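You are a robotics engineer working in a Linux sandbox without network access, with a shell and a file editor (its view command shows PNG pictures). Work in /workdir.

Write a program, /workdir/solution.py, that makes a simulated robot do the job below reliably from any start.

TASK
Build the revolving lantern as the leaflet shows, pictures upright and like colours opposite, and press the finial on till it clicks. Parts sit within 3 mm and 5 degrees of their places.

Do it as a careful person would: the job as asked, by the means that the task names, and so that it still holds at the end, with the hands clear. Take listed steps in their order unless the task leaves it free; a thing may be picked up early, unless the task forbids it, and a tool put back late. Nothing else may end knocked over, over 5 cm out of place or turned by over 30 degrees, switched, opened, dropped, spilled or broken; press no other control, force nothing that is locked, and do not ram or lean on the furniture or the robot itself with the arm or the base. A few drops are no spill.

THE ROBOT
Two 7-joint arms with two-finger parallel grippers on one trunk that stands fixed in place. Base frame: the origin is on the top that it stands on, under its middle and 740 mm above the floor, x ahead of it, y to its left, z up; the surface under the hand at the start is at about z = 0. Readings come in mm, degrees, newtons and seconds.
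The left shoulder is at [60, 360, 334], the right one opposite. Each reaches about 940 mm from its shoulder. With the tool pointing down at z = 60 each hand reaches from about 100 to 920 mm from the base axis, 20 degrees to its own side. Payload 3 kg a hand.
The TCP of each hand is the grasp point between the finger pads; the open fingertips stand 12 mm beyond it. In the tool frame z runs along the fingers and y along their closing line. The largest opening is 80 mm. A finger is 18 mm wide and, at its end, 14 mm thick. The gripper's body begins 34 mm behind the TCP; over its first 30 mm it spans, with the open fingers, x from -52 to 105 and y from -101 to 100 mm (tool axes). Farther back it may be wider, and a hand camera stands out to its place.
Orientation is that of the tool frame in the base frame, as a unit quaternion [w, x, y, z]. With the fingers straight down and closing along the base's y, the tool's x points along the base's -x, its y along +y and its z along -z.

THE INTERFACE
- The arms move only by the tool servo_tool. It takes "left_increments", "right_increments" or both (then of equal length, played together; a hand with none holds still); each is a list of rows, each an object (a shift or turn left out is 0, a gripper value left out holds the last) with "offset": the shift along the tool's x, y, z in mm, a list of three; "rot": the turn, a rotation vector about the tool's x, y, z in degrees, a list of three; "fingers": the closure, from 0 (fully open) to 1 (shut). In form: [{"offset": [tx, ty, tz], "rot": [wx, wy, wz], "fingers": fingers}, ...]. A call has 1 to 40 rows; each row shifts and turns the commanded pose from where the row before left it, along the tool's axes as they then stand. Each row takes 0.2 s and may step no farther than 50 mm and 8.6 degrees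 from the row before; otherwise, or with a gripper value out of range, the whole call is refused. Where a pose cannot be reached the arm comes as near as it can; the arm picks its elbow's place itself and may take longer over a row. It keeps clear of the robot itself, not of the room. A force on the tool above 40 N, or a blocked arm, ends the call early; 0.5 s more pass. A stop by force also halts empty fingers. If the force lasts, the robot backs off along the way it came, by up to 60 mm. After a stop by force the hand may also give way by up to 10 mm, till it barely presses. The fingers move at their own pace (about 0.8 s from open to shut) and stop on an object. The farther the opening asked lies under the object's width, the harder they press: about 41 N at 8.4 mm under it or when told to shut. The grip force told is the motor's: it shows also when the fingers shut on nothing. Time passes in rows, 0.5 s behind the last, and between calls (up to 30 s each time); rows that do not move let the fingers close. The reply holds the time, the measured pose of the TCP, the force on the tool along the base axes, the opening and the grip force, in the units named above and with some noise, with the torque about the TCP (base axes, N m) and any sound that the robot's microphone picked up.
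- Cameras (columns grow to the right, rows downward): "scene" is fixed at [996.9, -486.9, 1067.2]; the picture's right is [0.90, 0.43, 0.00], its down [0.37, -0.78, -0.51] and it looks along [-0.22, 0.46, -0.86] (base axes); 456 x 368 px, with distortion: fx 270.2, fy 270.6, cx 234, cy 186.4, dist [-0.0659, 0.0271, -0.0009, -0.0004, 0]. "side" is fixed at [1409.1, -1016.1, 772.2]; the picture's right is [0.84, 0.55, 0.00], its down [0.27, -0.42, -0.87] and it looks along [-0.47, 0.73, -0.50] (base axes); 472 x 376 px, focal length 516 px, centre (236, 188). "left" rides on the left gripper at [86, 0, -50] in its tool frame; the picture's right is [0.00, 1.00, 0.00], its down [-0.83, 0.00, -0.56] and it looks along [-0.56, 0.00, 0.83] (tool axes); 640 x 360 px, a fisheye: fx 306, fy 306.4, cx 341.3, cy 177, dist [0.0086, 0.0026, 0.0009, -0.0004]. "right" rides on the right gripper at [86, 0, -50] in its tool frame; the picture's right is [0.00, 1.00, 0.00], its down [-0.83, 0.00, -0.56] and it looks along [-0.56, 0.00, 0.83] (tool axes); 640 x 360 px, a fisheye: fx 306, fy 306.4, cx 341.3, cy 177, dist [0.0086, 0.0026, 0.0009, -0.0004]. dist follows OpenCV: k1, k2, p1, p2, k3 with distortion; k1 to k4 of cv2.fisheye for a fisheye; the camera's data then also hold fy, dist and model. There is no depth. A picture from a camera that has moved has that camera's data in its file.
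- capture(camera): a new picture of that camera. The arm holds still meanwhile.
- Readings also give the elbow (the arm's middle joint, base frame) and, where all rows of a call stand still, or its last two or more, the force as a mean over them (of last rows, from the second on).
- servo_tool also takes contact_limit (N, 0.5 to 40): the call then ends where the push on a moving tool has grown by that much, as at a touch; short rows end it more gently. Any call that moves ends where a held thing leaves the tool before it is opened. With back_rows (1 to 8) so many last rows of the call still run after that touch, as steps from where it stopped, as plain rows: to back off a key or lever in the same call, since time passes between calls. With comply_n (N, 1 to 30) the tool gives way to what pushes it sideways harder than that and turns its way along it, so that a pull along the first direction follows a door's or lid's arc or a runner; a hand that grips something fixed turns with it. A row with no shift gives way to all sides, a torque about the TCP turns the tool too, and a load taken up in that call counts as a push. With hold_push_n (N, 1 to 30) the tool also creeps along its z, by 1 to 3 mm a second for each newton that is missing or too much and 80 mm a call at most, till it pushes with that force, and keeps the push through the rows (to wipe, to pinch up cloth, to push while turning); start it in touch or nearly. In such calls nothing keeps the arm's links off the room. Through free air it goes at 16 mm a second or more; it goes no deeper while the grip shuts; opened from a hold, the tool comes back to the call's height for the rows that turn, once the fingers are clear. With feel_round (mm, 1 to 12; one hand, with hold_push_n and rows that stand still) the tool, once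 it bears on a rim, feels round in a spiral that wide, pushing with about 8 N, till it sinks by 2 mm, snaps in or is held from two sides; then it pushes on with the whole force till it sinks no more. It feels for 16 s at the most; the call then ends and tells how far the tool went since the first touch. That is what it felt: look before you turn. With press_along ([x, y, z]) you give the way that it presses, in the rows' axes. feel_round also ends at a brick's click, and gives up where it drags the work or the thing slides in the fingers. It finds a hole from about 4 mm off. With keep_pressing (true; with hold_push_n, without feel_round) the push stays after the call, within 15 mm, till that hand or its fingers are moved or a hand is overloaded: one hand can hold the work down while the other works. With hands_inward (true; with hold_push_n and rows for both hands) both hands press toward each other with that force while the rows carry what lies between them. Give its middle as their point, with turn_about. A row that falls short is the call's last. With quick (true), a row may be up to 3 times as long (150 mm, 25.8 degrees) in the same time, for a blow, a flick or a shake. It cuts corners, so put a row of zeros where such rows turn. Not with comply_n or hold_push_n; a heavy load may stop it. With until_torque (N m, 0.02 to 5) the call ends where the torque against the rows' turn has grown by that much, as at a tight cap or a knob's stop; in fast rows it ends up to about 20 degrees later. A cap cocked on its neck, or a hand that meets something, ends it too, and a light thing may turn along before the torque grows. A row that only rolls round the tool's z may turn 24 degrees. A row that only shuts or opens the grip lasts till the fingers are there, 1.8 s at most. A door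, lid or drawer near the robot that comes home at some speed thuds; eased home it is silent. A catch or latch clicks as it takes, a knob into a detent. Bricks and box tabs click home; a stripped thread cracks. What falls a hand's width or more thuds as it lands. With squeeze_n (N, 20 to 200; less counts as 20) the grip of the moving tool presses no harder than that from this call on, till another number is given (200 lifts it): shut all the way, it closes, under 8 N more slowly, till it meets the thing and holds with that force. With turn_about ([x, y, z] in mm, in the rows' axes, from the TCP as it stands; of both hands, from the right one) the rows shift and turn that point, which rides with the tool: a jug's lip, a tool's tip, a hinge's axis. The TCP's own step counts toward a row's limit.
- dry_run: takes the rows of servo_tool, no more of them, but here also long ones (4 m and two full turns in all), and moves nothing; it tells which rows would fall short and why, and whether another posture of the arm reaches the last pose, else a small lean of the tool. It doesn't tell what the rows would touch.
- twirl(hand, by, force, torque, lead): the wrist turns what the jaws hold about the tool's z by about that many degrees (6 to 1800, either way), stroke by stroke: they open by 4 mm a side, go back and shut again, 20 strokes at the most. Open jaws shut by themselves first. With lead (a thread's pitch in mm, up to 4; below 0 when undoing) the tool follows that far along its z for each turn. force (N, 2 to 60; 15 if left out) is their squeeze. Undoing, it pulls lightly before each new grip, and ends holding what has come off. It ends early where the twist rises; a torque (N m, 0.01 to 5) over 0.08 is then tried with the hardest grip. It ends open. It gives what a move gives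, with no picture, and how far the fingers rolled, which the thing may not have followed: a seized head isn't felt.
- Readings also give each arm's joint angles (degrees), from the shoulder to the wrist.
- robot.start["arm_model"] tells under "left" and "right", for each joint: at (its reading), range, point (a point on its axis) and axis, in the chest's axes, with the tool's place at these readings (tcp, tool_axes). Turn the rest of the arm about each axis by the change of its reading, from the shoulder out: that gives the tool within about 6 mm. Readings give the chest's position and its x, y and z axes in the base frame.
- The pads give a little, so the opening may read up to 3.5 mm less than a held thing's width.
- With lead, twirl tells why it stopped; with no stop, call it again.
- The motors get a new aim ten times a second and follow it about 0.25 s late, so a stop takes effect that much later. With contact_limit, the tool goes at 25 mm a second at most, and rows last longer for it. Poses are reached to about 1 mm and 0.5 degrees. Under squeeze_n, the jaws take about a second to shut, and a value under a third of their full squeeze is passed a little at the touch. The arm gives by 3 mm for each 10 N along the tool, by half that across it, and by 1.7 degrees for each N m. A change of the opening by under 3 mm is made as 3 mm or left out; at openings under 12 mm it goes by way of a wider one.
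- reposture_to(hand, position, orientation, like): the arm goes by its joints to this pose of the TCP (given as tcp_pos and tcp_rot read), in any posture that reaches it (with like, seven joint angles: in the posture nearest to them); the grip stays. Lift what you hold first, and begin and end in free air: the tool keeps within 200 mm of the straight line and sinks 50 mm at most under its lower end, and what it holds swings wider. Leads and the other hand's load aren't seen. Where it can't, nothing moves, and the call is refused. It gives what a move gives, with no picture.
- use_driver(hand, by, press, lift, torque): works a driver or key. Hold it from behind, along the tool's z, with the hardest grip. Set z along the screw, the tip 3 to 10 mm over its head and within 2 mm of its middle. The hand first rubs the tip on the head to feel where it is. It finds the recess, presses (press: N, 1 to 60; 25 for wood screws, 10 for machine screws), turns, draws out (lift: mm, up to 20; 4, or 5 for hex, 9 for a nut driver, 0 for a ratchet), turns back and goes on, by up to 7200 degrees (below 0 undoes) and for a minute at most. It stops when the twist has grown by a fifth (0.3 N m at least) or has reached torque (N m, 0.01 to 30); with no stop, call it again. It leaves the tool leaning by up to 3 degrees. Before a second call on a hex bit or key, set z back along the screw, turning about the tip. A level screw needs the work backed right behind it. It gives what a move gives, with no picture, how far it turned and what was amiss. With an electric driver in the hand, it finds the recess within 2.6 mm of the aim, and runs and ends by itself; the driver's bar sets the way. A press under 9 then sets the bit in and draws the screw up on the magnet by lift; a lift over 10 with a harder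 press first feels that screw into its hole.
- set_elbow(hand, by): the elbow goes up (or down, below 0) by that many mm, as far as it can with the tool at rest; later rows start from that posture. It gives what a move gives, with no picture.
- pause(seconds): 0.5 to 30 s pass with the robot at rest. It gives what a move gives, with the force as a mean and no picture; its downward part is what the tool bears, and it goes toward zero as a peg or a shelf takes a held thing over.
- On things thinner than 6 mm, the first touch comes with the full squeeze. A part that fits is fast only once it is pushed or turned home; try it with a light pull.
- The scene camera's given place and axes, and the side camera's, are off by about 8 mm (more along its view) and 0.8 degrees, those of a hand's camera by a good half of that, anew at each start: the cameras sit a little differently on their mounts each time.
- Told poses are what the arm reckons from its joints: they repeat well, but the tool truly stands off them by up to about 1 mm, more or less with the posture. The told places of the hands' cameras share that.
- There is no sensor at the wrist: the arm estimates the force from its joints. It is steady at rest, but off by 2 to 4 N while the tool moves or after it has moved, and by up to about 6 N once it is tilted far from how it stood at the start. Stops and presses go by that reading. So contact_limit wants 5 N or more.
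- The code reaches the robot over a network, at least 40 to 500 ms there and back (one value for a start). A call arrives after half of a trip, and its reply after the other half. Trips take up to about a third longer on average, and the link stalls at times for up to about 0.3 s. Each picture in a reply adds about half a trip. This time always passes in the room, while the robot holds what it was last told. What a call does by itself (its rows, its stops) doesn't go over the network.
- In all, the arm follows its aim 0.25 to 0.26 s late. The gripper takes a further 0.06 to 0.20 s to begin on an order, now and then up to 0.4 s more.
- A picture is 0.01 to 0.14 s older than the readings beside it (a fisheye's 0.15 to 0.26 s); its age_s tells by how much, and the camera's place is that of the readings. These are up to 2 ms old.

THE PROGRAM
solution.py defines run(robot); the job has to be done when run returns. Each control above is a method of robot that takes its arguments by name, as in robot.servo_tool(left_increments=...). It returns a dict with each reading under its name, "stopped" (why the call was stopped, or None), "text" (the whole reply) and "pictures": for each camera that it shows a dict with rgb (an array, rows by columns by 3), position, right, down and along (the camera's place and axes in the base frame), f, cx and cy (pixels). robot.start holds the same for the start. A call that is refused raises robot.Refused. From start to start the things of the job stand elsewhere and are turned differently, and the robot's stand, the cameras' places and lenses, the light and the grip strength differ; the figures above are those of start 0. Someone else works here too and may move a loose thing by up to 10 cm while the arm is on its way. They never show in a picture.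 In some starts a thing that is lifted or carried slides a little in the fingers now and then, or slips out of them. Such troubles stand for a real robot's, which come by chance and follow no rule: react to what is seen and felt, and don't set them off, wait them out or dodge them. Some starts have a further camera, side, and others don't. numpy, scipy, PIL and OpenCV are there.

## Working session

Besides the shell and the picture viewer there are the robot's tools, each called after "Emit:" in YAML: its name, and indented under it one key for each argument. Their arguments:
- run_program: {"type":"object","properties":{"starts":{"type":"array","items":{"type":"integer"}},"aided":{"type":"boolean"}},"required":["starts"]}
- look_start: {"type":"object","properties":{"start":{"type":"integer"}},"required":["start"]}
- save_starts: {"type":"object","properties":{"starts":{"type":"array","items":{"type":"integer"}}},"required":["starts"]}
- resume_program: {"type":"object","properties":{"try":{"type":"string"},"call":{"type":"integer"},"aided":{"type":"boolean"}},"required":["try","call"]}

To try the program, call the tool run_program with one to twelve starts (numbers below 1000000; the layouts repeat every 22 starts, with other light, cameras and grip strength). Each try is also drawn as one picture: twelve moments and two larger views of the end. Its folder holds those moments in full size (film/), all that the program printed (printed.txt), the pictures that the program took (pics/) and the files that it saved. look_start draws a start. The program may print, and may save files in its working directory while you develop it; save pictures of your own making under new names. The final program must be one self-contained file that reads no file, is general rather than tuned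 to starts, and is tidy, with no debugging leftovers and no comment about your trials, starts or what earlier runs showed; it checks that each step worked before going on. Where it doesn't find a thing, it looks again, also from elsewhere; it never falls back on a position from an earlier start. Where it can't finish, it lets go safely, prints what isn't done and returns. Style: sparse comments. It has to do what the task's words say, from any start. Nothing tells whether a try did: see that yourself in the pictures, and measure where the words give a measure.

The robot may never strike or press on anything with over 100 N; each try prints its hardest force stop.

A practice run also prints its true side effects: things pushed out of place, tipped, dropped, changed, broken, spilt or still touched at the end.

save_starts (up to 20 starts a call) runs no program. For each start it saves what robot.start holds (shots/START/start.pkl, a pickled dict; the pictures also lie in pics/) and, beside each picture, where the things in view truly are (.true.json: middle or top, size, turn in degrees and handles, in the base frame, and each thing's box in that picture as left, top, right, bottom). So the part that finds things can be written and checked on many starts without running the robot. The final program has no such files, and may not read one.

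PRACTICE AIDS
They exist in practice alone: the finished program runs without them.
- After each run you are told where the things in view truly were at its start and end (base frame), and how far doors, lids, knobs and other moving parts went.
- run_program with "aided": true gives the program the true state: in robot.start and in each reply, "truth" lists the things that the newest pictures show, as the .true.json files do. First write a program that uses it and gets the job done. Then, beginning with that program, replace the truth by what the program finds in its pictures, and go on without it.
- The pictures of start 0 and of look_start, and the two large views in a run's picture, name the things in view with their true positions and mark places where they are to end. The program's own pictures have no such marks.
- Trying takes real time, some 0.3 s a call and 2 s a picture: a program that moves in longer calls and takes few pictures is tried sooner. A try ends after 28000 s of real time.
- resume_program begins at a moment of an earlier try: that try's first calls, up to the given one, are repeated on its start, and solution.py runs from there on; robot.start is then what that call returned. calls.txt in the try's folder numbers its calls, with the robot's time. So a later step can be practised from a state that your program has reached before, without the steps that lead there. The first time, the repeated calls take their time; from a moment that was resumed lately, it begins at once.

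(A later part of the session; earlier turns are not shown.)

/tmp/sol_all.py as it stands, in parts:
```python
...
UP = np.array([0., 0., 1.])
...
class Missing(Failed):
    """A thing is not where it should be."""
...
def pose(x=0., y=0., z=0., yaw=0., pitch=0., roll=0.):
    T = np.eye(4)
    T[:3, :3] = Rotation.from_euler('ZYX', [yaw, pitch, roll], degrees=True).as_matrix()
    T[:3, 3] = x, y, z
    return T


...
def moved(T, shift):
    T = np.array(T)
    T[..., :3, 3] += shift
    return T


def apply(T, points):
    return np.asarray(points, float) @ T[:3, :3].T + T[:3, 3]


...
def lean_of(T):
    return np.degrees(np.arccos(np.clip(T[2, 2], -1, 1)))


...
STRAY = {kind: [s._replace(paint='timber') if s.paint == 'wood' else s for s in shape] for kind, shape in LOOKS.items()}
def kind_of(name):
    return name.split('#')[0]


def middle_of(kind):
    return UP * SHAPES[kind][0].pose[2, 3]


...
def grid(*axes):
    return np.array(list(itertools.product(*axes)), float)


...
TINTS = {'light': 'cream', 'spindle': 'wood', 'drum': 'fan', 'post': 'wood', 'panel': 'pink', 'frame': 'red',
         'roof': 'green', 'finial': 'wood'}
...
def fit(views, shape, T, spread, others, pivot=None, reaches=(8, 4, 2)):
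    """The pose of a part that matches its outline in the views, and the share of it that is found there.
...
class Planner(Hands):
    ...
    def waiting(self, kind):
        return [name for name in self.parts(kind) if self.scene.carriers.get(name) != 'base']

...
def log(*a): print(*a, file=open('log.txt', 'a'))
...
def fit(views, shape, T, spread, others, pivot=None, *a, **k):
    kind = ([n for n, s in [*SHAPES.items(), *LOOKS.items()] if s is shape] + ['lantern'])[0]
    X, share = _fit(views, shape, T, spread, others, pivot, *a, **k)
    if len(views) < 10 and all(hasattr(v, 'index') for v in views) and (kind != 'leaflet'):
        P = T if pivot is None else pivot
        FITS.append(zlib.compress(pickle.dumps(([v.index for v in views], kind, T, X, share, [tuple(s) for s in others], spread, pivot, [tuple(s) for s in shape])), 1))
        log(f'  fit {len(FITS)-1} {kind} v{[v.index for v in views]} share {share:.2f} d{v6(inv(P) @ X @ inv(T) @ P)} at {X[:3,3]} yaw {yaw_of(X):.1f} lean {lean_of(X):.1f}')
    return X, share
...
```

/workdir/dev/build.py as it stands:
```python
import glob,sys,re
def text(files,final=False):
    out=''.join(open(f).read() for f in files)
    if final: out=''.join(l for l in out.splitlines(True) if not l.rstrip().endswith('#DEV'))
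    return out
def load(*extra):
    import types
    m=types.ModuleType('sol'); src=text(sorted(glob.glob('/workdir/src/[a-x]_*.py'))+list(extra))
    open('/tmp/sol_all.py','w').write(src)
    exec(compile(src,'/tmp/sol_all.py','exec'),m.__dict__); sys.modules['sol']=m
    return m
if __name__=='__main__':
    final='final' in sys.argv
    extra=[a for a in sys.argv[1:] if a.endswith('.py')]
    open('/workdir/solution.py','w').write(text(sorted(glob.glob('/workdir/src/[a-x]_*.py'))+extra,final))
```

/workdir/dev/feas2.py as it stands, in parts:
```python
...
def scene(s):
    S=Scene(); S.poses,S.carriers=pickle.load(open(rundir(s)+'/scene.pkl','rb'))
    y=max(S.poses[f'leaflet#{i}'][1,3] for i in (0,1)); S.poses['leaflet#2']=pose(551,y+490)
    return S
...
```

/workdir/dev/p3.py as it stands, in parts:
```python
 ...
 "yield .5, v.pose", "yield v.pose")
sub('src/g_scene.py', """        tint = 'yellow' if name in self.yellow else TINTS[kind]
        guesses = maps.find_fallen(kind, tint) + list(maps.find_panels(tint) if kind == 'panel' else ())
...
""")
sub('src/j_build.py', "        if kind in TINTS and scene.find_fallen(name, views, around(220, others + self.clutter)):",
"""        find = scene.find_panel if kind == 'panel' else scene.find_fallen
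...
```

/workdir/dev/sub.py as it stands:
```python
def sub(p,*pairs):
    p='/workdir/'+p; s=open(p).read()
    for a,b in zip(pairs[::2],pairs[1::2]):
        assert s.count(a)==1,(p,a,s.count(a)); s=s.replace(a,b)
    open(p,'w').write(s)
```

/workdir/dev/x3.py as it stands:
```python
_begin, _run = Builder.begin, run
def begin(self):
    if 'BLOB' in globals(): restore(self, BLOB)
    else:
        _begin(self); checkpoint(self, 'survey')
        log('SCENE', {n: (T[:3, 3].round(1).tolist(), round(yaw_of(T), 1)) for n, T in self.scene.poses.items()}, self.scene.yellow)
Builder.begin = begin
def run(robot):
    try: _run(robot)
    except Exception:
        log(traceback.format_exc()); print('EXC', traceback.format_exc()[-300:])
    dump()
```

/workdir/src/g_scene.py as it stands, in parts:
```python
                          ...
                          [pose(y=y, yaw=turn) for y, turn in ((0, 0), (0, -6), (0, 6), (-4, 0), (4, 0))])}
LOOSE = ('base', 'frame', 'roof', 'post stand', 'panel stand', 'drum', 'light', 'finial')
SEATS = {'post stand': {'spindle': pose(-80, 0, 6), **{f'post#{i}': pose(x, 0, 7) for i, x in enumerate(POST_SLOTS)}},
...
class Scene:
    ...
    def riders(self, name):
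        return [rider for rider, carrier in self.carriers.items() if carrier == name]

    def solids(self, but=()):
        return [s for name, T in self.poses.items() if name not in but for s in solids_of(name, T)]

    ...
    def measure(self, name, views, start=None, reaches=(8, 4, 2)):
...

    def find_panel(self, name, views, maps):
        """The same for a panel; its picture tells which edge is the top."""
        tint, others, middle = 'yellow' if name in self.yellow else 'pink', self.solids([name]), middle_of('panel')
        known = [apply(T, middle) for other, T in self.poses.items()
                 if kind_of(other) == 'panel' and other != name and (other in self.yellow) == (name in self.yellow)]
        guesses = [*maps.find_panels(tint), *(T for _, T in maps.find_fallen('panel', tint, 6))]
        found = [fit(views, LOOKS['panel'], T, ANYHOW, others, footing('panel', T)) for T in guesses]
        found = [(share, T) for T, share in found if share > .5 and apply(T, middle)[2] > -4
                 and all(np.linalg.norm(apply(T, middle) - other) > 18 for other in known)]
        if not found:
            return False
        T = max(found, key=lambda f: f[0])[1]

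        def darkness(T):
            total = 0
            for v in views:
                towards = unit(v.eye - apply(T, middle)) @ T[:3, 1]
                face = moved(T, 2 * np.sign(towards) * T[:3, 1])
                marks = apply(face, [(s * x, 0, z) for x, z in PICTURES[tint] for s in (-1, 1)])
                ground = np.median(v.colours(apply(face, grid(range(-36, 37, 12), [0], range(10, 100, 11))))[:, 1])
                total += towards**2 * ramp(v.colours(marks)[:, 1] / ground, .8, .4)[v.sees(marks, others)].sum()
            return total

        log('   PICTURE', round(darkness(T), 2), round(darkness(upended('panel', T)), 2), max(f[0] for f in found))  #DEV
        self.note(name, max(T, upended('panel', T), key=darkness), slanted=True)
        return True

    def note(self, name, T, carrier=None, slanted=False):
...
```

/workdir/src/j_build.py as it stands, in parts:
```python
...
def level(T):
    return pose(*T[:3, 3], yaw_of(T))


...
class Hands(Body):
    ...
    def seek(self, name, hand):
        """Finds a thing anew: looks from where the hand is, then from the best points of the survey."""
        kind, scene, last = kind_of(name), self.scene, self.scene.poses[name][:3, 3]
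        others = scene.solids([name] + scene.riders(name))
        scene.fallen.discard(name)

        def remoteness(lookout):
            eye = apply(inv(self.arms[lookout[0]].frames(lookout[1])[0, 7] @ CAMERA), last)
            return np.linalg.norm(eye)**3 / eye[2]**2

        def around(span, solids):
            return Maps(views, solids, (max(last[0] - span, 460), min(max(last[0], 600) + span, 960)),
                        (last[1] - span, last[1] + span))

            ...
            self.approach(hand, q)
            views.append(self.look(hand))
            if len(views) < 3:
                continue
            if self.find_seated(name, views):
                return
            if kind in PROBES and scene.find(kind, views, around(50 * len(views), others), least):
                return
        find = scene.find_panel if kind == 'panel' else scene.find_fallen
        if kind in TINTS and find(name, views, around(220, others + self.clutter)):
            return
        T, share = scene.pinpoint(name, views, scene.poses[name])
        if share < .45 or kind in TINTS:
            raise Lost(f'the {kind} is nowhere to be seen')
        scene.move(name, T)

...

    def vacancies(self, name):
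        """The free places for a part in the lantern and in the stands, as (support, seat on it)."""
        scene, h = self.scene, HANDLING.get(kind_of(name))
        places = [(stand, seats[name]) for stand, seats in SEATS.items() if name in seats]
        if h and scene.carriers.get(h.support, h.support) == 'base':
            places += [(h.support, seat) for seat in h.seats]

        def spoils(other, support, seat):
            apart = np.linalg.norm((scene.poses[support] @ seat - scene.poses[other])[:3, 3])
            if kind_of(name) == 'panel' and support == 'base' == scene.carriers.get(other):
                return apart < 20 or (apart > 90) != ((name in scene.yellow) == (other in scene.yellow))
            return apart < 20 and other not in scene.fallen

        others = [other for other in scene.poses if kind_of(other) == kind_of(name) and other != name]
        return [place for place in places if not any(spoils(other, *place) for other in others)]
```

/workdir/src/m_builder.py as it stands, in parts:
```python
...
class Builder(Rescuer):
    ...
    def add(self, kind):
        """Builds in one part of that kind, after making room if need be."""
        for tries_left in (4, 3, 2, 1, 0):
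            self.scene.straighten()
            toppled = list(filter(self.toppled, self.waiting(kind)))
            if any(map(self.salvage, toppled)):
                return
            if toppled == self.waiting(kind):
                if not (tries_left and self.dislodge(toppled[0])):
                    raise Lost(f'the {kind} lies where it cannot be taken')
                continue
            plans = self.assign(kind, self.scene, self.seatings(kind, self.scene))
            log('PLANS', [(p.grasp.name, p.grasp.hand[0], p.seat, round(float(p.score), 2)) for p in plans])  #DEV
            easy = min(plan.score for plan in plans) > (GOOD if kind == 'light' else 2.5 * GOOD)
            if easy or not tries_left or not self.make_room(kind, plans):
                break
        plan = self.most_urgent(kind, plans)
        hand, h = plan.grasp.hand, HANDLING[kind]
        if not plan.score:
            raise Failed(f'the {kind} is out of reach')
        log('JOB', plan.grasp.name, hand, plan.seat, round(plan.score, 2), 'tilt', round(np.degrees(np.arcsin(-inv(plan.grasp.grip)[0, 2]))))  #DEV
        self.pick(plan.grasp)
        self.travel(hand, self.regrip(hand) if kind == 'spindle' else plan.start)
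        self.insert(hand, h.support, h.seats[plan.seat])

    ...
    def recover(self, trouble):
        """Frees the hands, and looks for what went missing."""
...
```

```bash
cd /workdir; sed -n '308,312p' runs/087_start178/calls.txt | cut -c1-200; PYTHONPATH=dev python - <<'EOF'
from sub import sub
sub('src/g_scene.py',
"""LOOSE = (""",
"""LEANS = np.array([pose(z=11, yaw=side, pitch=lean) @ pose(z=-11, yaw=-side)
                  for side, lean in grid(range(0, 360, 45), (18, 34))])
LOOSE = (""",
"""    def find_panel(self, name, views, maps):
        \"\"\"The same for a panel; its picture tells which edge is the top.\"\"\"
""",
"""    def find_leaning(self, name, views, seats):
        \"\"\"The same for a post that leans in the hole of one of the seats.\"\"\"
        found = [fit(views, STRAY['post'], T, [2, 2, 2, 6, 6, 6], self.solids([name]), T @ pose(z=11))
                 for seat in seats for T in seat @ LEANS]
        T, share = max(found, key=lambda f: f[1], default=(None, 0))
        log('   LEANING', name, round(share, 2), share and (apply(T, middle_of('post')), lean_of(T)))  #DEV
        if share > .5:
            self.note(name, T, slanted=True)
        return share > .5

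    def find_panel(self, name, views, maps):
        \"\"\"The same for a panel; its picture tells which edge is the top.\"\"\"
""")
sub('src/j_build.py',
"""        find = scene.find_panel if kind == 'panel' else scene.find_fallen
        if kind in TINTS and find(name, views, around(220, others + self.clutter)):
            return
""",
"""        if kind == 'post':
            # As it fell, it may have tipped a neighbour.
            del scene.poses[name]
            for other in [n for n in scene.carriers if kind_of(n) == 'post' and close(scene.poses[n])]:
                if scene.measure(other, views)[1] < .35:
                    scene.find_leaning(other, views, [scene.poses[other]])
            scene.poses[name], others = was, scene.solids()
            seats = [level(scene.poses[support]) @ seat for support, seat in self.vacancies(name)]
            if scene.find_leaning(name, views, list(filter(close, seats))):
                return
        find = scene.find_panel if kind == 'panel' else scene.find_fallen
        if kind in TINTS and find(name, views, around(220, others + self.clutter)):
            return
""",
"""        kind, scene, last = kind_of(name), self.scene, self.scene.poses[name][:3, 3]
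        others = scene.solids([name] + scene.riders(name))
        scene.fallen.discard(name)
""",
"""        kind, scene, was = kind_of(name), self.scene, self.scene.poses[name]
        last, others = was[:3, 3], scene.solids([name] + scene.riders(name))
        scene.fallen.discard(name)

        def close(T):
            return np.linalg.norm(T[:2, 3] - last[:2]) < 130
""")
sub('src/m_builder.py',
"""            toppled = list(filter(self.toppled, self.waiting(kind)))
""",
"""            # Of two that lean on each other, the flatter one lies on top.
            toppled = sorted(filter(self.toppled, self.waiting(kind)), key=lambda name: self.scene.poses[name][2, 2])
""",
"""            if toppled == self.waiting(kind):
""",
"""            if len(toppled) == len(self.waiting(kind)):
""")
EOF
cat > dev/x23.py <<'EOF'


_b = Builder.build
def build(self):
    self.scene.carriers.pop('post#2'); self.scene.poses['post#2'] = moved(self.scene.poses['post#2'], 60*UP)
    self.recover(Missing('post#2'))
    _b(self)
Builder.build = build
EOF
cd dev; python res.py 087_start178 post2 x3.py,x23.py 310
```

```text
308 536.4 s servo_tool
309 538.1 s servo_tool
310 539.7 s servo_tool
311 540.8 s servo_tool
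312 543.0 s servo_tool
try 087_start178 call 310
```

```bash
cd /workdir; PYTHONPATH=dev python - <<'EOF'
from sub import sub
sub('src/j_build.py',
"""        if kind == 'post':
            # As it fell, it may have tipped a neighbour.
            del scene.poses[name]
            for other in [n for n in scene.carriers if kind_of(n) == 'post' and close(scene.poses[n])]:
                if scene.measure(other, views)[1] < .35:
                    scene.find_leaning(other, views, [scene.poses[other]])
            scene.poses[name], others = was, scene.solids()
            seats = [level(scene.poses[support]) @ seat for support, seat in self.vacancies(name)]
            if scene.find_leaning(name, views, list(filter(close, seats))):
                return
        find = scene.find_panel if kind == 'panel' else scene.find_fallen
        if kind in TINTS and find(name, views, around(220, others + self.clutter)):
            return
""",
"""        if kind == 'post' and self.find_tipped(name, views):
            return
        find = scene.find_panel if kind == 'panel' else scene.find_fallen
        if kind in TINTS and find(name, views, around(220, scene.solids([name]) + self.clutter)):
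            return
""",
"""        kind, scene, was = kind_of(name), self.scene, self.scene.poses[name]
        last, others = was[:3, 3], scene.solids([name] + scene.riders(name))
        scene.fallen.discard(name)

        def close(T):
            return np.linalg.norm(T[:2, 3] - last[:2]) < 130
""",
"""        kind, scene, last = kind_of(name), self.scene, self.scene.poses[name][:3, 3]
        others = scene.solids([name] + scene.riders(name))
        scene.fallen.discard(name)
""",
"""    def vacancies(self, name):
""",
"""    def find_tipped(self, name, views):
        \"\"\"Tells whether a post leans in a hole near by; it may have tipped its neighbours as it fell.\"\"\"
        scene, last = self.scene, self.scene.poses.pop(name)

        def close(T):
            return np.linalg.norm((T - last)[:2, 3]) < 130

        for other, T in list(scene.poses.items()):
            if kind_of(other) == 'post' and other in scene.carriers and close(T) and scene.measure(other, views)[1] < .35:
                scene.find_leaning(other, views, [T])
        scene.poses[name] = last
        seats = [level(scene.poses[support]) @ seat for support, seat in self.vacancies(name)]
        return scene.find_leaning(name, views, filter(close, seats))

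    def vacancies(self, name):
""")
sub('src/j_build.py',"""            if kind_of(other) == 'post' and other in scene.carriers and close(T) and scene.measure(other, views)[1] < .35:
""","""            standing = kind_of(other) == 'post' and other in scene.carriers
            if standing and close(T) and scene.measure(other, views)[1] < .35:
""")
EOF
cd dev; python res.py 087_start178 post2 x3.py,x23.py 310
```

```text
try 087_start178 call 310
```

Emit:
resume_program:
  try: "087_start178"
  call: 310

```text
start 178: the program ran to its end; ended at 1411 s after 533 calls; force stops 0; side effects: none; picture: runs/088_start178/film.png
truly, at the start (base frame, mm): lantern base middle [687.0, -78.0, 11.0], turned 96.0 degrees; lantern light middle [847.0, -47.0, 9.0], turned -130.0 degrees; spindle middle [728.0, 48.0, 47.0], turned 98.0 degrees; paper drum middle [868.0, 45.0, 36.0], turned -163.0 degrees; grooved post middle [723.0, 88.0, 73.0], turned 98.0 degrees; grooved post middle [717.0, 127.0, 73.0], turned 98.0 degrees; grooved post middle [712.0, 167.0, 73.0], turned 98.0 degrees; grooved post middle [707.0, 207.0, 73.0], turned 98.0 degrees; yellow lantern panel middle [859.0, 366.0, 63.0], turned 120.0 degrees; pink lantern panel middle [830.0, 349.0, 63.0], turned 120.0 degrees; yellow lantern panel middle [797.0, 330.0, 63.0], turned 120.0 degrees; pink lantern panel middle [765.0, 311.0, 63.0], turned 120.0 degrees; top frame middle [815.0, -462.0, 14.0], turned 92.0 degrees; lantern roof middle [794.0, -278.0, 31.0], turned 14.0 degrees; finial middle [812.0, -167.0, 9.0], turned 159.0 degrees; gift box leaflet middle [551.0, 720.0, 133.0], turned 90.0 degrees
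truly, at the end (base frame, mm): lantern base middle [689.0, -82.0, 11.0], turned 96.0 degrees; lantern light middle [689.0, -81.0, 27.0], turned 10.0 degrees; spindle middle [689.0, -81.0, 65.0], turned 22.0 degrees; paper drum middle [689.0, -81.0, 87.0], turned 172.0 degrees; grooved post middle [748.0, -129.0, 73.0], turned 96.0 degrees; grooved post middle [631.0, -35.0, 73.0], turned -174.0 degrees; grooved post middle [737.0, -23.0, 73.0], turned 6.0 degrees; grooved post middle [642.0, -140.0, 73.0], turned 6.0 degrees; yellow lantern panel middle [695.0, -134.0, 73.0], turned -174.0 degrees; pink lantern panel middle [742.0, -76.0, 73.0], turned 96.0 degrees; yellow lantern panel middle [684.0, -29.0, 73.0], turned -174.0 degrees; pink lantern panel middle [637.0, -87.0, 73.0], turned 96.0 degrees; top frame middle [689.0, -81.0, 134.0], turned 96.0 degrees; lantern roof middle [689.0, -81.0, 163.0], turned 6.0 degrees; finial middle [689.0, -81.0, 201.0], turned -172.0 degrees; lantern leaflet middle [545.0, -458.0, 133.0], turned 91.0 degrees
The lantern is built.
```

```bash
cd /workdir; grep -E "LEANING|TROUBLE|SALVAGE|INSPECT|OUTLET|HANDOVER|JOB post|CHECK" runs/088_start178/log.txt | head -30 | cut -c1-200
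```

```text
   LEANING post#1 0.58 (array([758.42,  89.46,  69.95]), np.float64(25.577683174993307))
   LEANING post#2 0.58 (array([754.28, 124.88,  65.5 ]), np.float64(31.320271331740702))
SALVAGE post#2 0.664 ('left', 30, 0, array([   0.,    0.,  112., -177.,   -0.,   31.]))
   INSPECT 0.93 [ 0.4  0.5 -5.2  0.4 -0.7  0.2]
OUTLET left post stand 0.88
   CHECK 0.7 [0.55 0.06 0.13] 0.08204038363107347
SALVAGE post#1 0.638 ('left', 30, 0, array([   0.,    0.,  111., -179.,   -0.,   16.]))
   INSPECT 0.91 [ 0.6 -0.3 -0.9 -0.1 -0.5 -0. ]
OUTLET left post stand 0.85
   CHECK 0.65 [-0.24  0.06  0.42] 0.3138707453616619
JOB post#2 left 0 0.82 tilt 0
   CHECK 0.76 [0.   0.19 0.13] 0.15675050708753296
JOB post#1 left 1 0.82 tilt -15
TROUBLE the post slipped out of the fingers
JOB post#1 left 1 0.82 tilt 10
   CHECK 0.75 [-0.11 -0.25  0.08] 0.09989549975802385
   CHECK 0.82 [ 0.48  0.23 -0.02] 0.08575838469989643
   CHECK 0.69 [ 0.57  0.61 -0.26] 0.10028076113899466
   CHECK 0.63 [-0.59 -0.21 -0.17] 0.09214162106409717
   CHECK 0.66 [-0.11  0.33 -0.09] 0.15316493966842729
   CHECK 0.76 [-0.09 -0.05  0.  ] 0.26558368514737407
   CHECK 0.57 [0.72 0.29 0.5 ] 0.6189940009611161
   CHECK 0.74 [-0.44 -0.08  0.35] 0.0455024097945557
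```

```bash
cd /workdir; python dev/build.py dev/hooks.py dev/x3.py; rm -rf dev/src_089; cp -r src dev/src_089
```

```text
(no output)
```

Emit:
run_program:
  starts: [185,186,187,188,189,190,191,192]

```text
start 185: the program ran to its end; ended at 1338 s after 778 calls; force stops 0; side effects: none; picture: runs/089_start185/film.png
truly, at the start (base frame, mm): lantern base middle [701.0, -13.0, 11.0], turned 84.0 degrees; lantern light middle [891.0, 448.0, 9.0], turned -101.0 degrees; spindle middle [736.0, 113.0, 47.0], turned 99.0 degrees; paper drum middle [866.0, 14.0, 36.0], turned 85.0 degrees; grooved post middle [729.0, 153.0, 73.0], turned 99.0 degrees; grooved post middle [722.0, 192.0, 73.0], turned 99.0 degrees; grooved post middle [716.0, 232.0, 73.0], turned 99.0 degrees; grooved post middle [709.0, 271.0, 73.0], turned 99.0 degrees; yellow lantern panel middle [818.0, 427.0, 63.0], turned 94.0 degrees; pink lantern panel middle [784.0, 424.0, 63.0], turned 94.0 degrees; yellow lantern panel middle [746.0, 422.0, 63.0], turned 94.0 degrees; pink lantern panel middle [708.0, 419.0, 63.0], turned 94.0 degrees; top frame middle [795.0, -424.0, 15.0], turned -60.0 degrees; lantern roof middle [747.0, -178.0, 31.0], turned 94.0 degrees; finial middle [903.0, -174.0, 9.0], turned 35.0 degrees; lantern leaflet middle [551.0, -380.0, 133.0], turned 90.0 degrees
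truly, at the end (base frame, mm): lantern base middle [702.0, -14.0, 11.0], turned 84.0 degrees; lantern light middle [703.0, -14.0, 27.0], turned -109.0 degrees; spindle middle [703.0, -14.0, 65.0], turned 114.0 degrees; paper drum middle [703.0, -14.0, 87.0], turned 36.0 degrees; grooved post middle [761.0, 34.0, 73.0], turned 84.0 degrees; grooved post middle [655.0, 45.0, 73.0], turned -6.0 degrees; grooved post middle [644.0, -61.0, 73.0], turned 84.0 degrees; grooved post middle [750.0, -72.0, 73.0], turned -96.0 degrees; yellow lantern panel middle [650.0, -8.0, 73.0], turned 84.0 degrees; pink lantern panel middle [709.0, 40.0, 73.0], turned -6.0 degrees; yellow lantern panel middle [755.0, -19.0, 73.0], turned 84.0 degrees; pink lantern panel middle [697.0, -67.0, 73.0], turned 174.0 degrees; top frame middle [703.0, -14.0, 134.0], turned -96.0 degrees; lantern roof middle [703.0, -13.0, 163.0], turned 85.0 degrees; finial middle [662.0, -109.0, 9.0], turned 45.0 degrees; xylophone leaflet middle [559.0, 380.0, 133.0], turned -90.0 degrees
Not finished, since the finial is out of reach. Not built in: finial.

start 186: the program ran to its end; ended at 1234 s after 736 calls; force stops 0; side effects: none; picture: runs/089_start186/film.png
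truly, at the start (base frame, mm): lantern base middle [670.0, -1.0, 11.0], turned -83.0 degrees; lantern light middle [829.0, 327.0, 9.0], turned 37.0 degrees; spindle middle [709.0, 134.0, 47.0], turned 83.0 degrees; paper drum middle [837.0, 229.0, 36.0], turned -146.0 degrees; grooved post middle [714.0, 173.0, 73.0], turned 83.0 degrees; grooved post middle [719.0, 213.0, 73.0], turned 83.0 degrees; grooved post middle [724.0, 253.0, 73.0], turned 83.0 degrees; grooved post middle [729.0, 292.0, 73.0], turned 83.0 degrees; yellow lantern panel middle [873.0, 449.0, 63.0], turned 103.0 degrees; pink lantern panel middle [840.0, 442.0, 63.0], turned 103.0 degrees; yellow lantern panel middle [803.0, 433.0, 63.0], turned 103.0 degrees; pink lantern panel middle [766.0, 425.0, 63.0], turned 103.0 degrees; top frame middle [838.0, -428.0, 14.0], turned -94.0 degrees; lantern roof middle [743.0, -201.0, 31.0], turned 89.0 degrees; finial middle [900.0, -238.0, 9.0], turned 71.0 degrees; xylophone leaflet middle [559.0, 380.0, 133.0], turned -90.0 degrees
truly, at the end (base frame, mm): lantern base middle [671.0, -1.0, 11.0], turned -83.0 degrees; lantern light middle [671.0, -1.0, 27.0], turned 150.0 degrees; spindle middle [671.0, -1.0, 65.0], turned 117.0 degrees; paper drum middle [671.0, -1.0, 87.0], turned 171.0 degrees; grooved post middle [730.0, -47.0, 73.0], turned 97.0 degrees; grooved post middle [717.0, 58.0, 73.0], turned 97.0 degrees; grooved post middle [625.0, -60.0, 73.0], turned 98.0 degrees; grooved post middle [612.0, 45.0, 73.0], turned 98.0 degrees; yellow lantern panel middle [723.0, 5.0, 73.0], turned 97.0 degrees; pink lantern panel middle [678.0, -54.0, 73.0], turned -173.0 degrees; yellow lantern panel middle [619.0, -8.0, 73.0], turned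 -82.0 degrees; pink lantern panel middle [665.0, 51.0, 73.0], turned 8.0 degrees; top frame middle [671.0, -1.0, 134.0], turned -83.0 degrees; lantern roof middle [672.0, -1.0, 163.0], turned 97.0 degrees; finial middle [672.0, -1.0, 201.0], turned -99.0 degrees; xylophone leaflet middle [559.0, 380.0, 133.0], turned -90.0 degrees
The lantern is built.

start 187: the program ran to its end; ended at 1427 s after 870 calls; force stops 0; side effects: none; picture: runs/089_start187/film.png
truly, at the start (base frame, mm): lantern base middle [700.0, -3.0, 11.0], turned 83.0 degrees; lantern light middle [890.0, 178.0, 9.0], turned -149.0 degrees; spindle middle [780.0, 156.0, 47.0], turned 99.0 degrees; paper drum middle [882.0, 291.0, 36.0], turned 148.0 degrees; grooved post middle [774.0, 196.0, 73.0], turned 99.0 degrees; grooved post middle [768.0, 235.0, 73.0], turned 99.0 degrees; grooved post middle [762.0, 275.0, 73.0], turned 99.0 degrees; grooved post middle [756.0, 314.0, 73.0], turned 99.0 degrees; yellow lantern panel middle [831.0, 402.0, 63.0], turned 90.0 degrees; pink lantern panel middle [797.0, 402.0, 63.0], turned 90.0 degrees; yellow lantern panel middle [759.0, 403.0, 63.0], turned 90.0 degrees; pink lantern panel middle [721.0, 403.0, 63.0], turned 90.0 degrees; top frame middle [795.0, -473.0, 13.0], turned 22.0 degrees; lantern roof middle [748.0, -184.0, 31.0], turned 91.0 degrees; finial middle [572.0, 96.0, 9.0], turned -172.0 degrees; xylophone leaflet middle [559.0, 380.0, 133.0], turned -90.0 degrees
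truly, at the end (base frame, mm): lantern base middle [700.0, -4.0, 11.0], turned 82.0 degrees; lantern light middle [700.0, -4.0, 27.0], turned -155.0 degrees; spindle middle [700.0, -3.0, 65.0], turned 112.0 degrees; paper drum middle [700.0, -3.0, 87.0], turned -160.0 degrees; grooved post middle [745.0, -64.0, 73.0], turned -8.0 degrees; grooved post middle [759.0, 41.0, 73.0], turned 82.0 degrees; grooved post middle [640.0, -50.0, 73.0], turned -7.0 degrees; grooved post middle [654.0, 56.0, 73.0], turned -7.0 degrees; yellow lantern panel middle [647.0, 3.0, 73.0], turned 82.0 degrees; pink lantern panel middle [693.0, -57.0, 73.0], turned -8.0 degrees; yellow lantern panel middle [752.0, -11.0, 73.0], turned 82.0 degrees; pink lantern panel middle [707.0, 48.0, 73.0], turned 172.0 degrees; top frame middle [700.0, -5.0, 134.0], turned 82.0 degrees; lantern roof middle [701.0, -5.0, 163.0], turned 82.0 degrees; finial middle [701.0, -5.0, 201.0], turned -113.0 degrees; xylophone leaflet middle [559.0, 380.0, 133.0], turned -90.0 degrees
The lantern is built.

start 188: the program ran to its end; ended at 1099 s after 652 calls; force stops 0; side effects: none; picture: runs/089_start188/film.png
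truly, at the start (base frame, mm): lantern base middle [629.0, -18.0, 11.0], turned -173.0 degrees; lantern light middle [839.0, 212.0, 9.0], turned -17.0 degrees; spindle middle [748.0, 124.0, 47.0], turned 95.0 degrees; paper drum middle [802.0, 28.0, 36.0], turned -88.0 degrees; grooved post middle [744.0, 164.0, 73.0], turned 95.0 degrees; grooved post middle [741.0, 204.0, 73.0], turned 95.0 degrees; grooved post middle [737.0, 244.0, 73.0], turned 95.0 degrees; grooved post middle [733.0, 284.0, 73.0], turned 95.0 degrees; yellow lantern panel middle [825.0, 415.0, 63.0], turned 77.0 degrees; pink lantern panel middle [793.0, 423.0, 63.0], turned 77.0 degrees; yellow lantern panel middle [756.0, 432.0, 63.0], turned 77.0 degrees; pink lantern panel middle [719.0, 441.0, 63.0], turned 77.0 degrees; top frame middle [807.0, -347.0, 18.0], turned -172.0 degrees; lantern roof middle [770.0, -185.0, 31.0], turned 89.0 degrees; finial middle [876.0, 89.0, 9.0], turned 125.0 degrees; beater middle [405.0, -194.0, 63.0], turned -90.0 degrees
truly, at the end (base frame, mm): lantern base middle [630.0, -18.0, 11.0], turned -173.0 degrees; lantern light middle [630.0, -18.0, 27.0], turned -45.0 degrees; spindle middle [630.0, -18.0, 65.0], turned 80.0 degrees; paper drum middle [630.0, -18.0, 87.0], turned -49.0 degrees; grooved post middle [689.0, -64.0, 73.0], turned 7.0 degrees; grooved post middle [584.0, -76.0, 73.0], turned 6.0 degrees; grooved post middle [571.0, 28.0, 73.0], turned 96.0 degrees; grooved post middle [677.0, 41.0, 73.0], turned 6.0 degrees; yellow lantern panel middle [682.0, -12.0, 73.0], turned -83.0 degrees; pink lantern panel middle [624.0, 34.0, 73.0], turned -173.0 degrees; yellow lantern panel middle [578.0, -24.0, 73.0], turned 97.0 degrees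; pink lantern panel middle [636.0, -70.0, 73.0], turned -174.0 degrees; top frame middle [631.0, -17.0, 134.0], turned -173.0 degrees; lantern roof middle [631.0, -18.0, 163.0], turned 97.0 degrees; finial middle [631.0, -18.0, 201.0], turned -144.0 degrees; xylophone leaflet middle [559.0, 380.0, 133.0], turned -90.0 degrees
The lantern is built.

start 189: the program ran to its end; ended at 1068 s after 691 calls; force stops 0; side effects: none; picture: runs/089_start189/film.png
truly, at the start (base frame, mm): lantern base middle [606.0, -115.0, 11.0], turned 62.0 degrees; lantern light middle [845.0, 192.0, 9.0], turned -132.0 degrees; spindle middle [719.0, 45.0, 47.0], turned 94.0 degrees; paper drum middle [863.0, 95.0, 36.0], turned -94.0 degrees; grooved post middle [716.0, 85.0, 73.0], turned 94.0 degrees; grooved post middle [714.0, 125.0, 73.0], turned 94.0 degrees; grooved post middle [711.0, 165.0, 73.0], turned 94.0 degrees; grooved post middle [708.0, 205.0, 73.0], turned 94.0 degrees; yellow lantern panel middle [813.0, 296.0, 63.0], turned 69.0 degrees; pink lantern panel middle [781.0, 308.0, 63.0], turned 69.0 degrees; yellow lantern panel middle [746.0, 322.0, 63.0], turned 69.0 degrees; pink lantern panel middle [710.0, 335.0, 63.0], turned 69.0 degrees; top frame middle [821.0, -358.0, 14.0], turned -20.0 degrees; lantern roof middle [822.0, -137.0, 31.0], turned 159.0 degrees; finial middle [696.0, -416.0, 9.0], turned 19.0 degrees; gift box leaflet middle [551.0, 720.0, 133.0], turned 90.0 degrees
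truly, at the end (base frame, mm): lantern base middle [606.0, -115.0, 11.0], turned 62.0 degrees; lantern light middle [607.0, -115.0, 27.0], turned -125.0 degrees; paper drum middle [607.0, -114.0, 87.0], turned -122.0 degrees; grooved post middle [585.0, -43.0, 73.0], turned 62.0 degrees; grooved post middle [678.0, -93.0, 73.0], turned 62.0 degrees; grooved post middle [628.0, -186.0, 73.0], turned -118.0 degrees; grooved post middle [534.0, -136.0, 73.0], turned 62.0 degrees; yellow lantern panel middle [581.0, -161.0, 73.0], turned -28.0 degrees; pink lantern panel middle [560.0, -90.0, 73.0], turned -118.0 degrees; yellow lantern panel middle [632.0, -68.0, 73.0], turned -28.0 degrees; pink lantern panel middle [653.0, -140.0, 73.0], turned 62.0 degrees; top frame middle [607.0, -115.0, 134.0], turned -28.0 degrees; lantern roof middle [606.0, -114.0, 163.0], turned -118.0 degrees; finial middle [606.0, -114.0, 201.0], turned -29.0 degrees; lantern leaflet middle [539.0, -478.0, 133.0], turned 89.0 degrees; trestle middle [404.0, -418.0, 70.0], turned -90.0 degrees
The lantern is built.

start 190: the program ran to its end; ended at 1424 s after 882 calls; force stops 0; side effects: none; picture: runs/089_start190/film.png
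truly, at the start (base frame, mm): lantern base middle [738.0, -70.0, 11.0], turned -3.0 degrees; lantern light middle [899.0, 125.0, 9.0], turned -176.0 degrees; spindle middle [735.0, 72.0, 47.0], turned 94.0 degrees; paper drum middle [891.0, 211.0, 36.0], turned 44.0 degrees; grooved post middle [732.0, 112.0, 73.0], turned 94.0 degrees; grooved post middle [729.0, 152.0, 73.0], turned 94.0 degrees; grooved post middle [727.0, 192.0, 73.0], turned 94.0 degrees; grooved post middle [724.0, 232.0, 73.0], turned 94.0 degrees; yellow lantern panel middle [813.0, 330.0, 63.0], turned 85.0 degrees; pink lantern panel middle [779.0, 333.0, 63.0], turned 85.0 degrees; yellow lantern panel middle [742.0, 336.0, 63.0], turned 85.0 degrees; pink lantern panel middle [704.0, 339.0, 63.0], turned 85.0 degrees; top frame middle [797.0, -463.0, 14.0], turned 86.0 degrees; lantern roof middle [801.0, -244.0, 31.0], turned 81.0 degrees; finial middle [880.0, -140.0, 9.0], turned -35.0 degrees; gift box leaflet middle [551.0, 770.0, 133.0], turned 90.0 degrees
truly, at the end (base frame, mm): lantern base middle [699.0, -56.0, 11.0], turned -10.0 degrees; lantern light middle [699.0, -57.0, 27.0], turned -164.0 degrees; spindle middle [700.0, -57.0, 65.0], turned 83.0 degrees; paper drum middle [699.0, -57.0, 87.0], turned -36.0 degrees; grooved post middle [742.0, -118.0, 73.0], turned 170.0 degrees; grooved post middle [637.0, -99.0, 73.0], turned 80.0 degrees; grooved post middle [656.0, 5.0, 73.0], turned 80.0 degrees; grooved post middle [761.0, -13.0, 73.0], turned -100.0 degrees; yellow lantern panel middle [708.0, -4.0, 73.0], turned 170.0 degrees; pink lantern panel middle [646.0, -47.0, 73.0], turned -100.0 degrees; yellow lantern panel middle [689.0, -108.0, 73.0], turned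 170.0 degrees; pink lantern panel middle [751.0, -66.0, 73.0], turned 80.0 degrees; top frame middle [699.0, -56.0, 134.0], turned 80.0 degrees; lantern roof middle [699.0, -57.0, 163.0], turned 80.0 degrees; finial middle [699.0, -57.0, 201.0], turned -85.0 degrees; lantern leaflet middle [557.0, -431.0, 133.0], turned 95.0 degrees
The lantern is built.

start 191: the program ran to its end; ended at 1190 s after 670 calls; force stops 0; side effects: none; picture: runs/089_start191/film.png
truly, at the start (base frame, mm): lantern base middle [617.0, -154.0, 11.0], turned 112.0 degrees; lantern light middle [819.0, 7.0, 9.0], turned -92.0 degrees; spindle middle [727.0, -8.0, 47.0], turned 91.0 degrees; paper drum middle [875.0, 158.0, 36.0], turned 42.0 degrees; grooved post middle [727.0, 32.0, 73.0], turned 91.0 degrees; grooved post middle [726.0, 72.0, 73.0], turned 91.0 degrees; grooved post middle [725.0, 112.0, 73.0], turned 91.0 degrees; grooved post middle [725.0, 152.0, 73.0], turned 91.0 degrees; yellow lantern panel middle [843.0, 327.0, 63.0], turned 100.0 degrees; pink lantern panel middle [810.0, 321.0, 63.0], turned 100.0 degrees; yellow lantern panel middle [772.0, 314.0, 63.0], turned 100.0 degrees; pink lantern panel middle [735.0, 307.0, 63.0], turned 100.0 degrees; top frame middle [819.0, -533.0, 14.0], turned -151.0 degrees; lantern roof middle [816.0, -187.0, 31.0], turned -116.0 degrees; finial middle [820.0, -58.0, 9.0], turned 89.0 degrees; xylophone leaflet middle [559.0, 280.0, 133.0], turned -90.0 degrees
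truly, at the end (base frame, mm): lantern base middle [617.0, -154.0, 11.0], turned 112.0 degrees; lantern light middle [617.0, -155.0, 27.0], turned -70.0 degrees; spindle middle [617.0, -155.0, 65.0], turned 57.0 degrees; paper drum middle [618.0, -155.0, 87.0], turned -42.0 degrees; grooved post middle [686.0, -184.0, 73.0], turned 112.0 degrees; grooved post middle [647.0, -85.0, 73.0], turned 21.0 degrees; grooved post middle [587.0, -223.0, 73.0], turned 112.0 degrees; grooved post middle [548.0, -124.0, 73.0], turned 22.0 degrees; yellow lantern panel middle [637.0, -203.0, 73.0], turned -159.0 degrees; pink lantern panel middle [567.0, -174.0, 73.0], turned -68.0 degrees; yellow lantern panel middle [598.0, -105.0, 73.0], turned -158.0 degrees; pink lantern panel middle [667.0, -135.0, 73.0], turned 112.0 degrees; top frame middle [618.0, -154.0, 134.0], turned -68.0 degrees; lantern roof middle [618.0, -154.0, 163.0], turned -68.0 degrees; finial middle [618.0, -154.0, 201.0], turned -85.0 degrees; lantern leaflet middle [578.0, -486.0, 133.0], turned 93.0 degrees
The lantern is built.

start 192: the program ran to its end; ended at 1221 s after 670 calls; force stops 0; side effects: none; picture: runs/089_start192/film.png
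truly, at the start (base frame, mm): lantern base middle [627.0, 5.0, 11.0], turned -3.0 degrees; lantern light middle [852.0, 305.0, 9.0], turned 28.0 degrees; spindle middle [741.0, 156.0, 47.0], turned 101.0 degrees; paper drum middle [880.0, 85.0, 36.0], turned 101.0 degrees; grooved post middle [733.0, 196.0, 73.0], turned 101.0 degrees; grooved post middle [725.0, 235.0, 73.0], turned 101.0 degrees; grooved post middle [717.0, 274.0, 73.0], turned 101.0 degrees; grooved post middle [709.0, 313.0, 73.0], turned 101.0 degrees; yellow lantern panel middle [826.0, 426.0, 63.0], turned 99.0 degrees; pink lantern panel middle [792.0, 420.0, 63.0], turned 99.0 degrees; yellow lantern panel middle [755.0, 415.0, 63.0], turned 99.0 degrees; pink lantern panel middle [717.0, 409.0, 63.0], turned 99.0 degrees; top frame middle [807.0, -414.0, 14.0], turned -134.0 degrees; lantern roof middle [751.0, -187.0, 31.0], turned 64.0 degrees; finial middle [867.0, -242.0, 9.0], turned -133.0 degrees; gift box leaflet middle [551.0, 820.0, 133.0], turned 90.0 degrees
truly, at the end (base frame, mm): lantern base middle [629.0, 8.0, 11.0], turned -3.0 degrees; lantern light middle [629.0, 8.0, 27.0], turned 84.0 degrees; spindle middle [629.0, 8.0, 65.0], turned 58.0 degrees; paper drum middle [629.0, 8.0, 87.0], turned -10.0 degrees; grooved post middle [580.0, 64.0, 73.0], turned 87.0 degrees; grooved post middle [679.0, -48.0, 73.0], turned 87.0 degrees; grooved post middle [574.0, -42.0, 73.0], turned 86.0 degrees; grooved post middle [685.0, 58.0, 73.0], turned 87.0 degrees; yellow lantern panel middle [577.0, 11.0, 73.0], turned 87.0 degrees; pink lantern panel middle [627.0, -45.0, 73.0], turned -3.0 degrees; yellow lantern panel middle [682.0, 5.0, 73.0], turned 87.0 degrees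; pink lantern panel middle [633.0, 61.0, 73.0], turned -3.0 degrees; top frame middle [630.0, 9.0, 134.0], turned -93.0 degrees; lantern roof middle [630.0, 8.0, 163.0], turned 87.0 degrees; finial middle [630.0, 8.0, 201.0], turned -78.0 degrees; xylophone leaflet middle [559.0, 380.0, 133.0], turned -90.0 degrees
The lantern is built.
```

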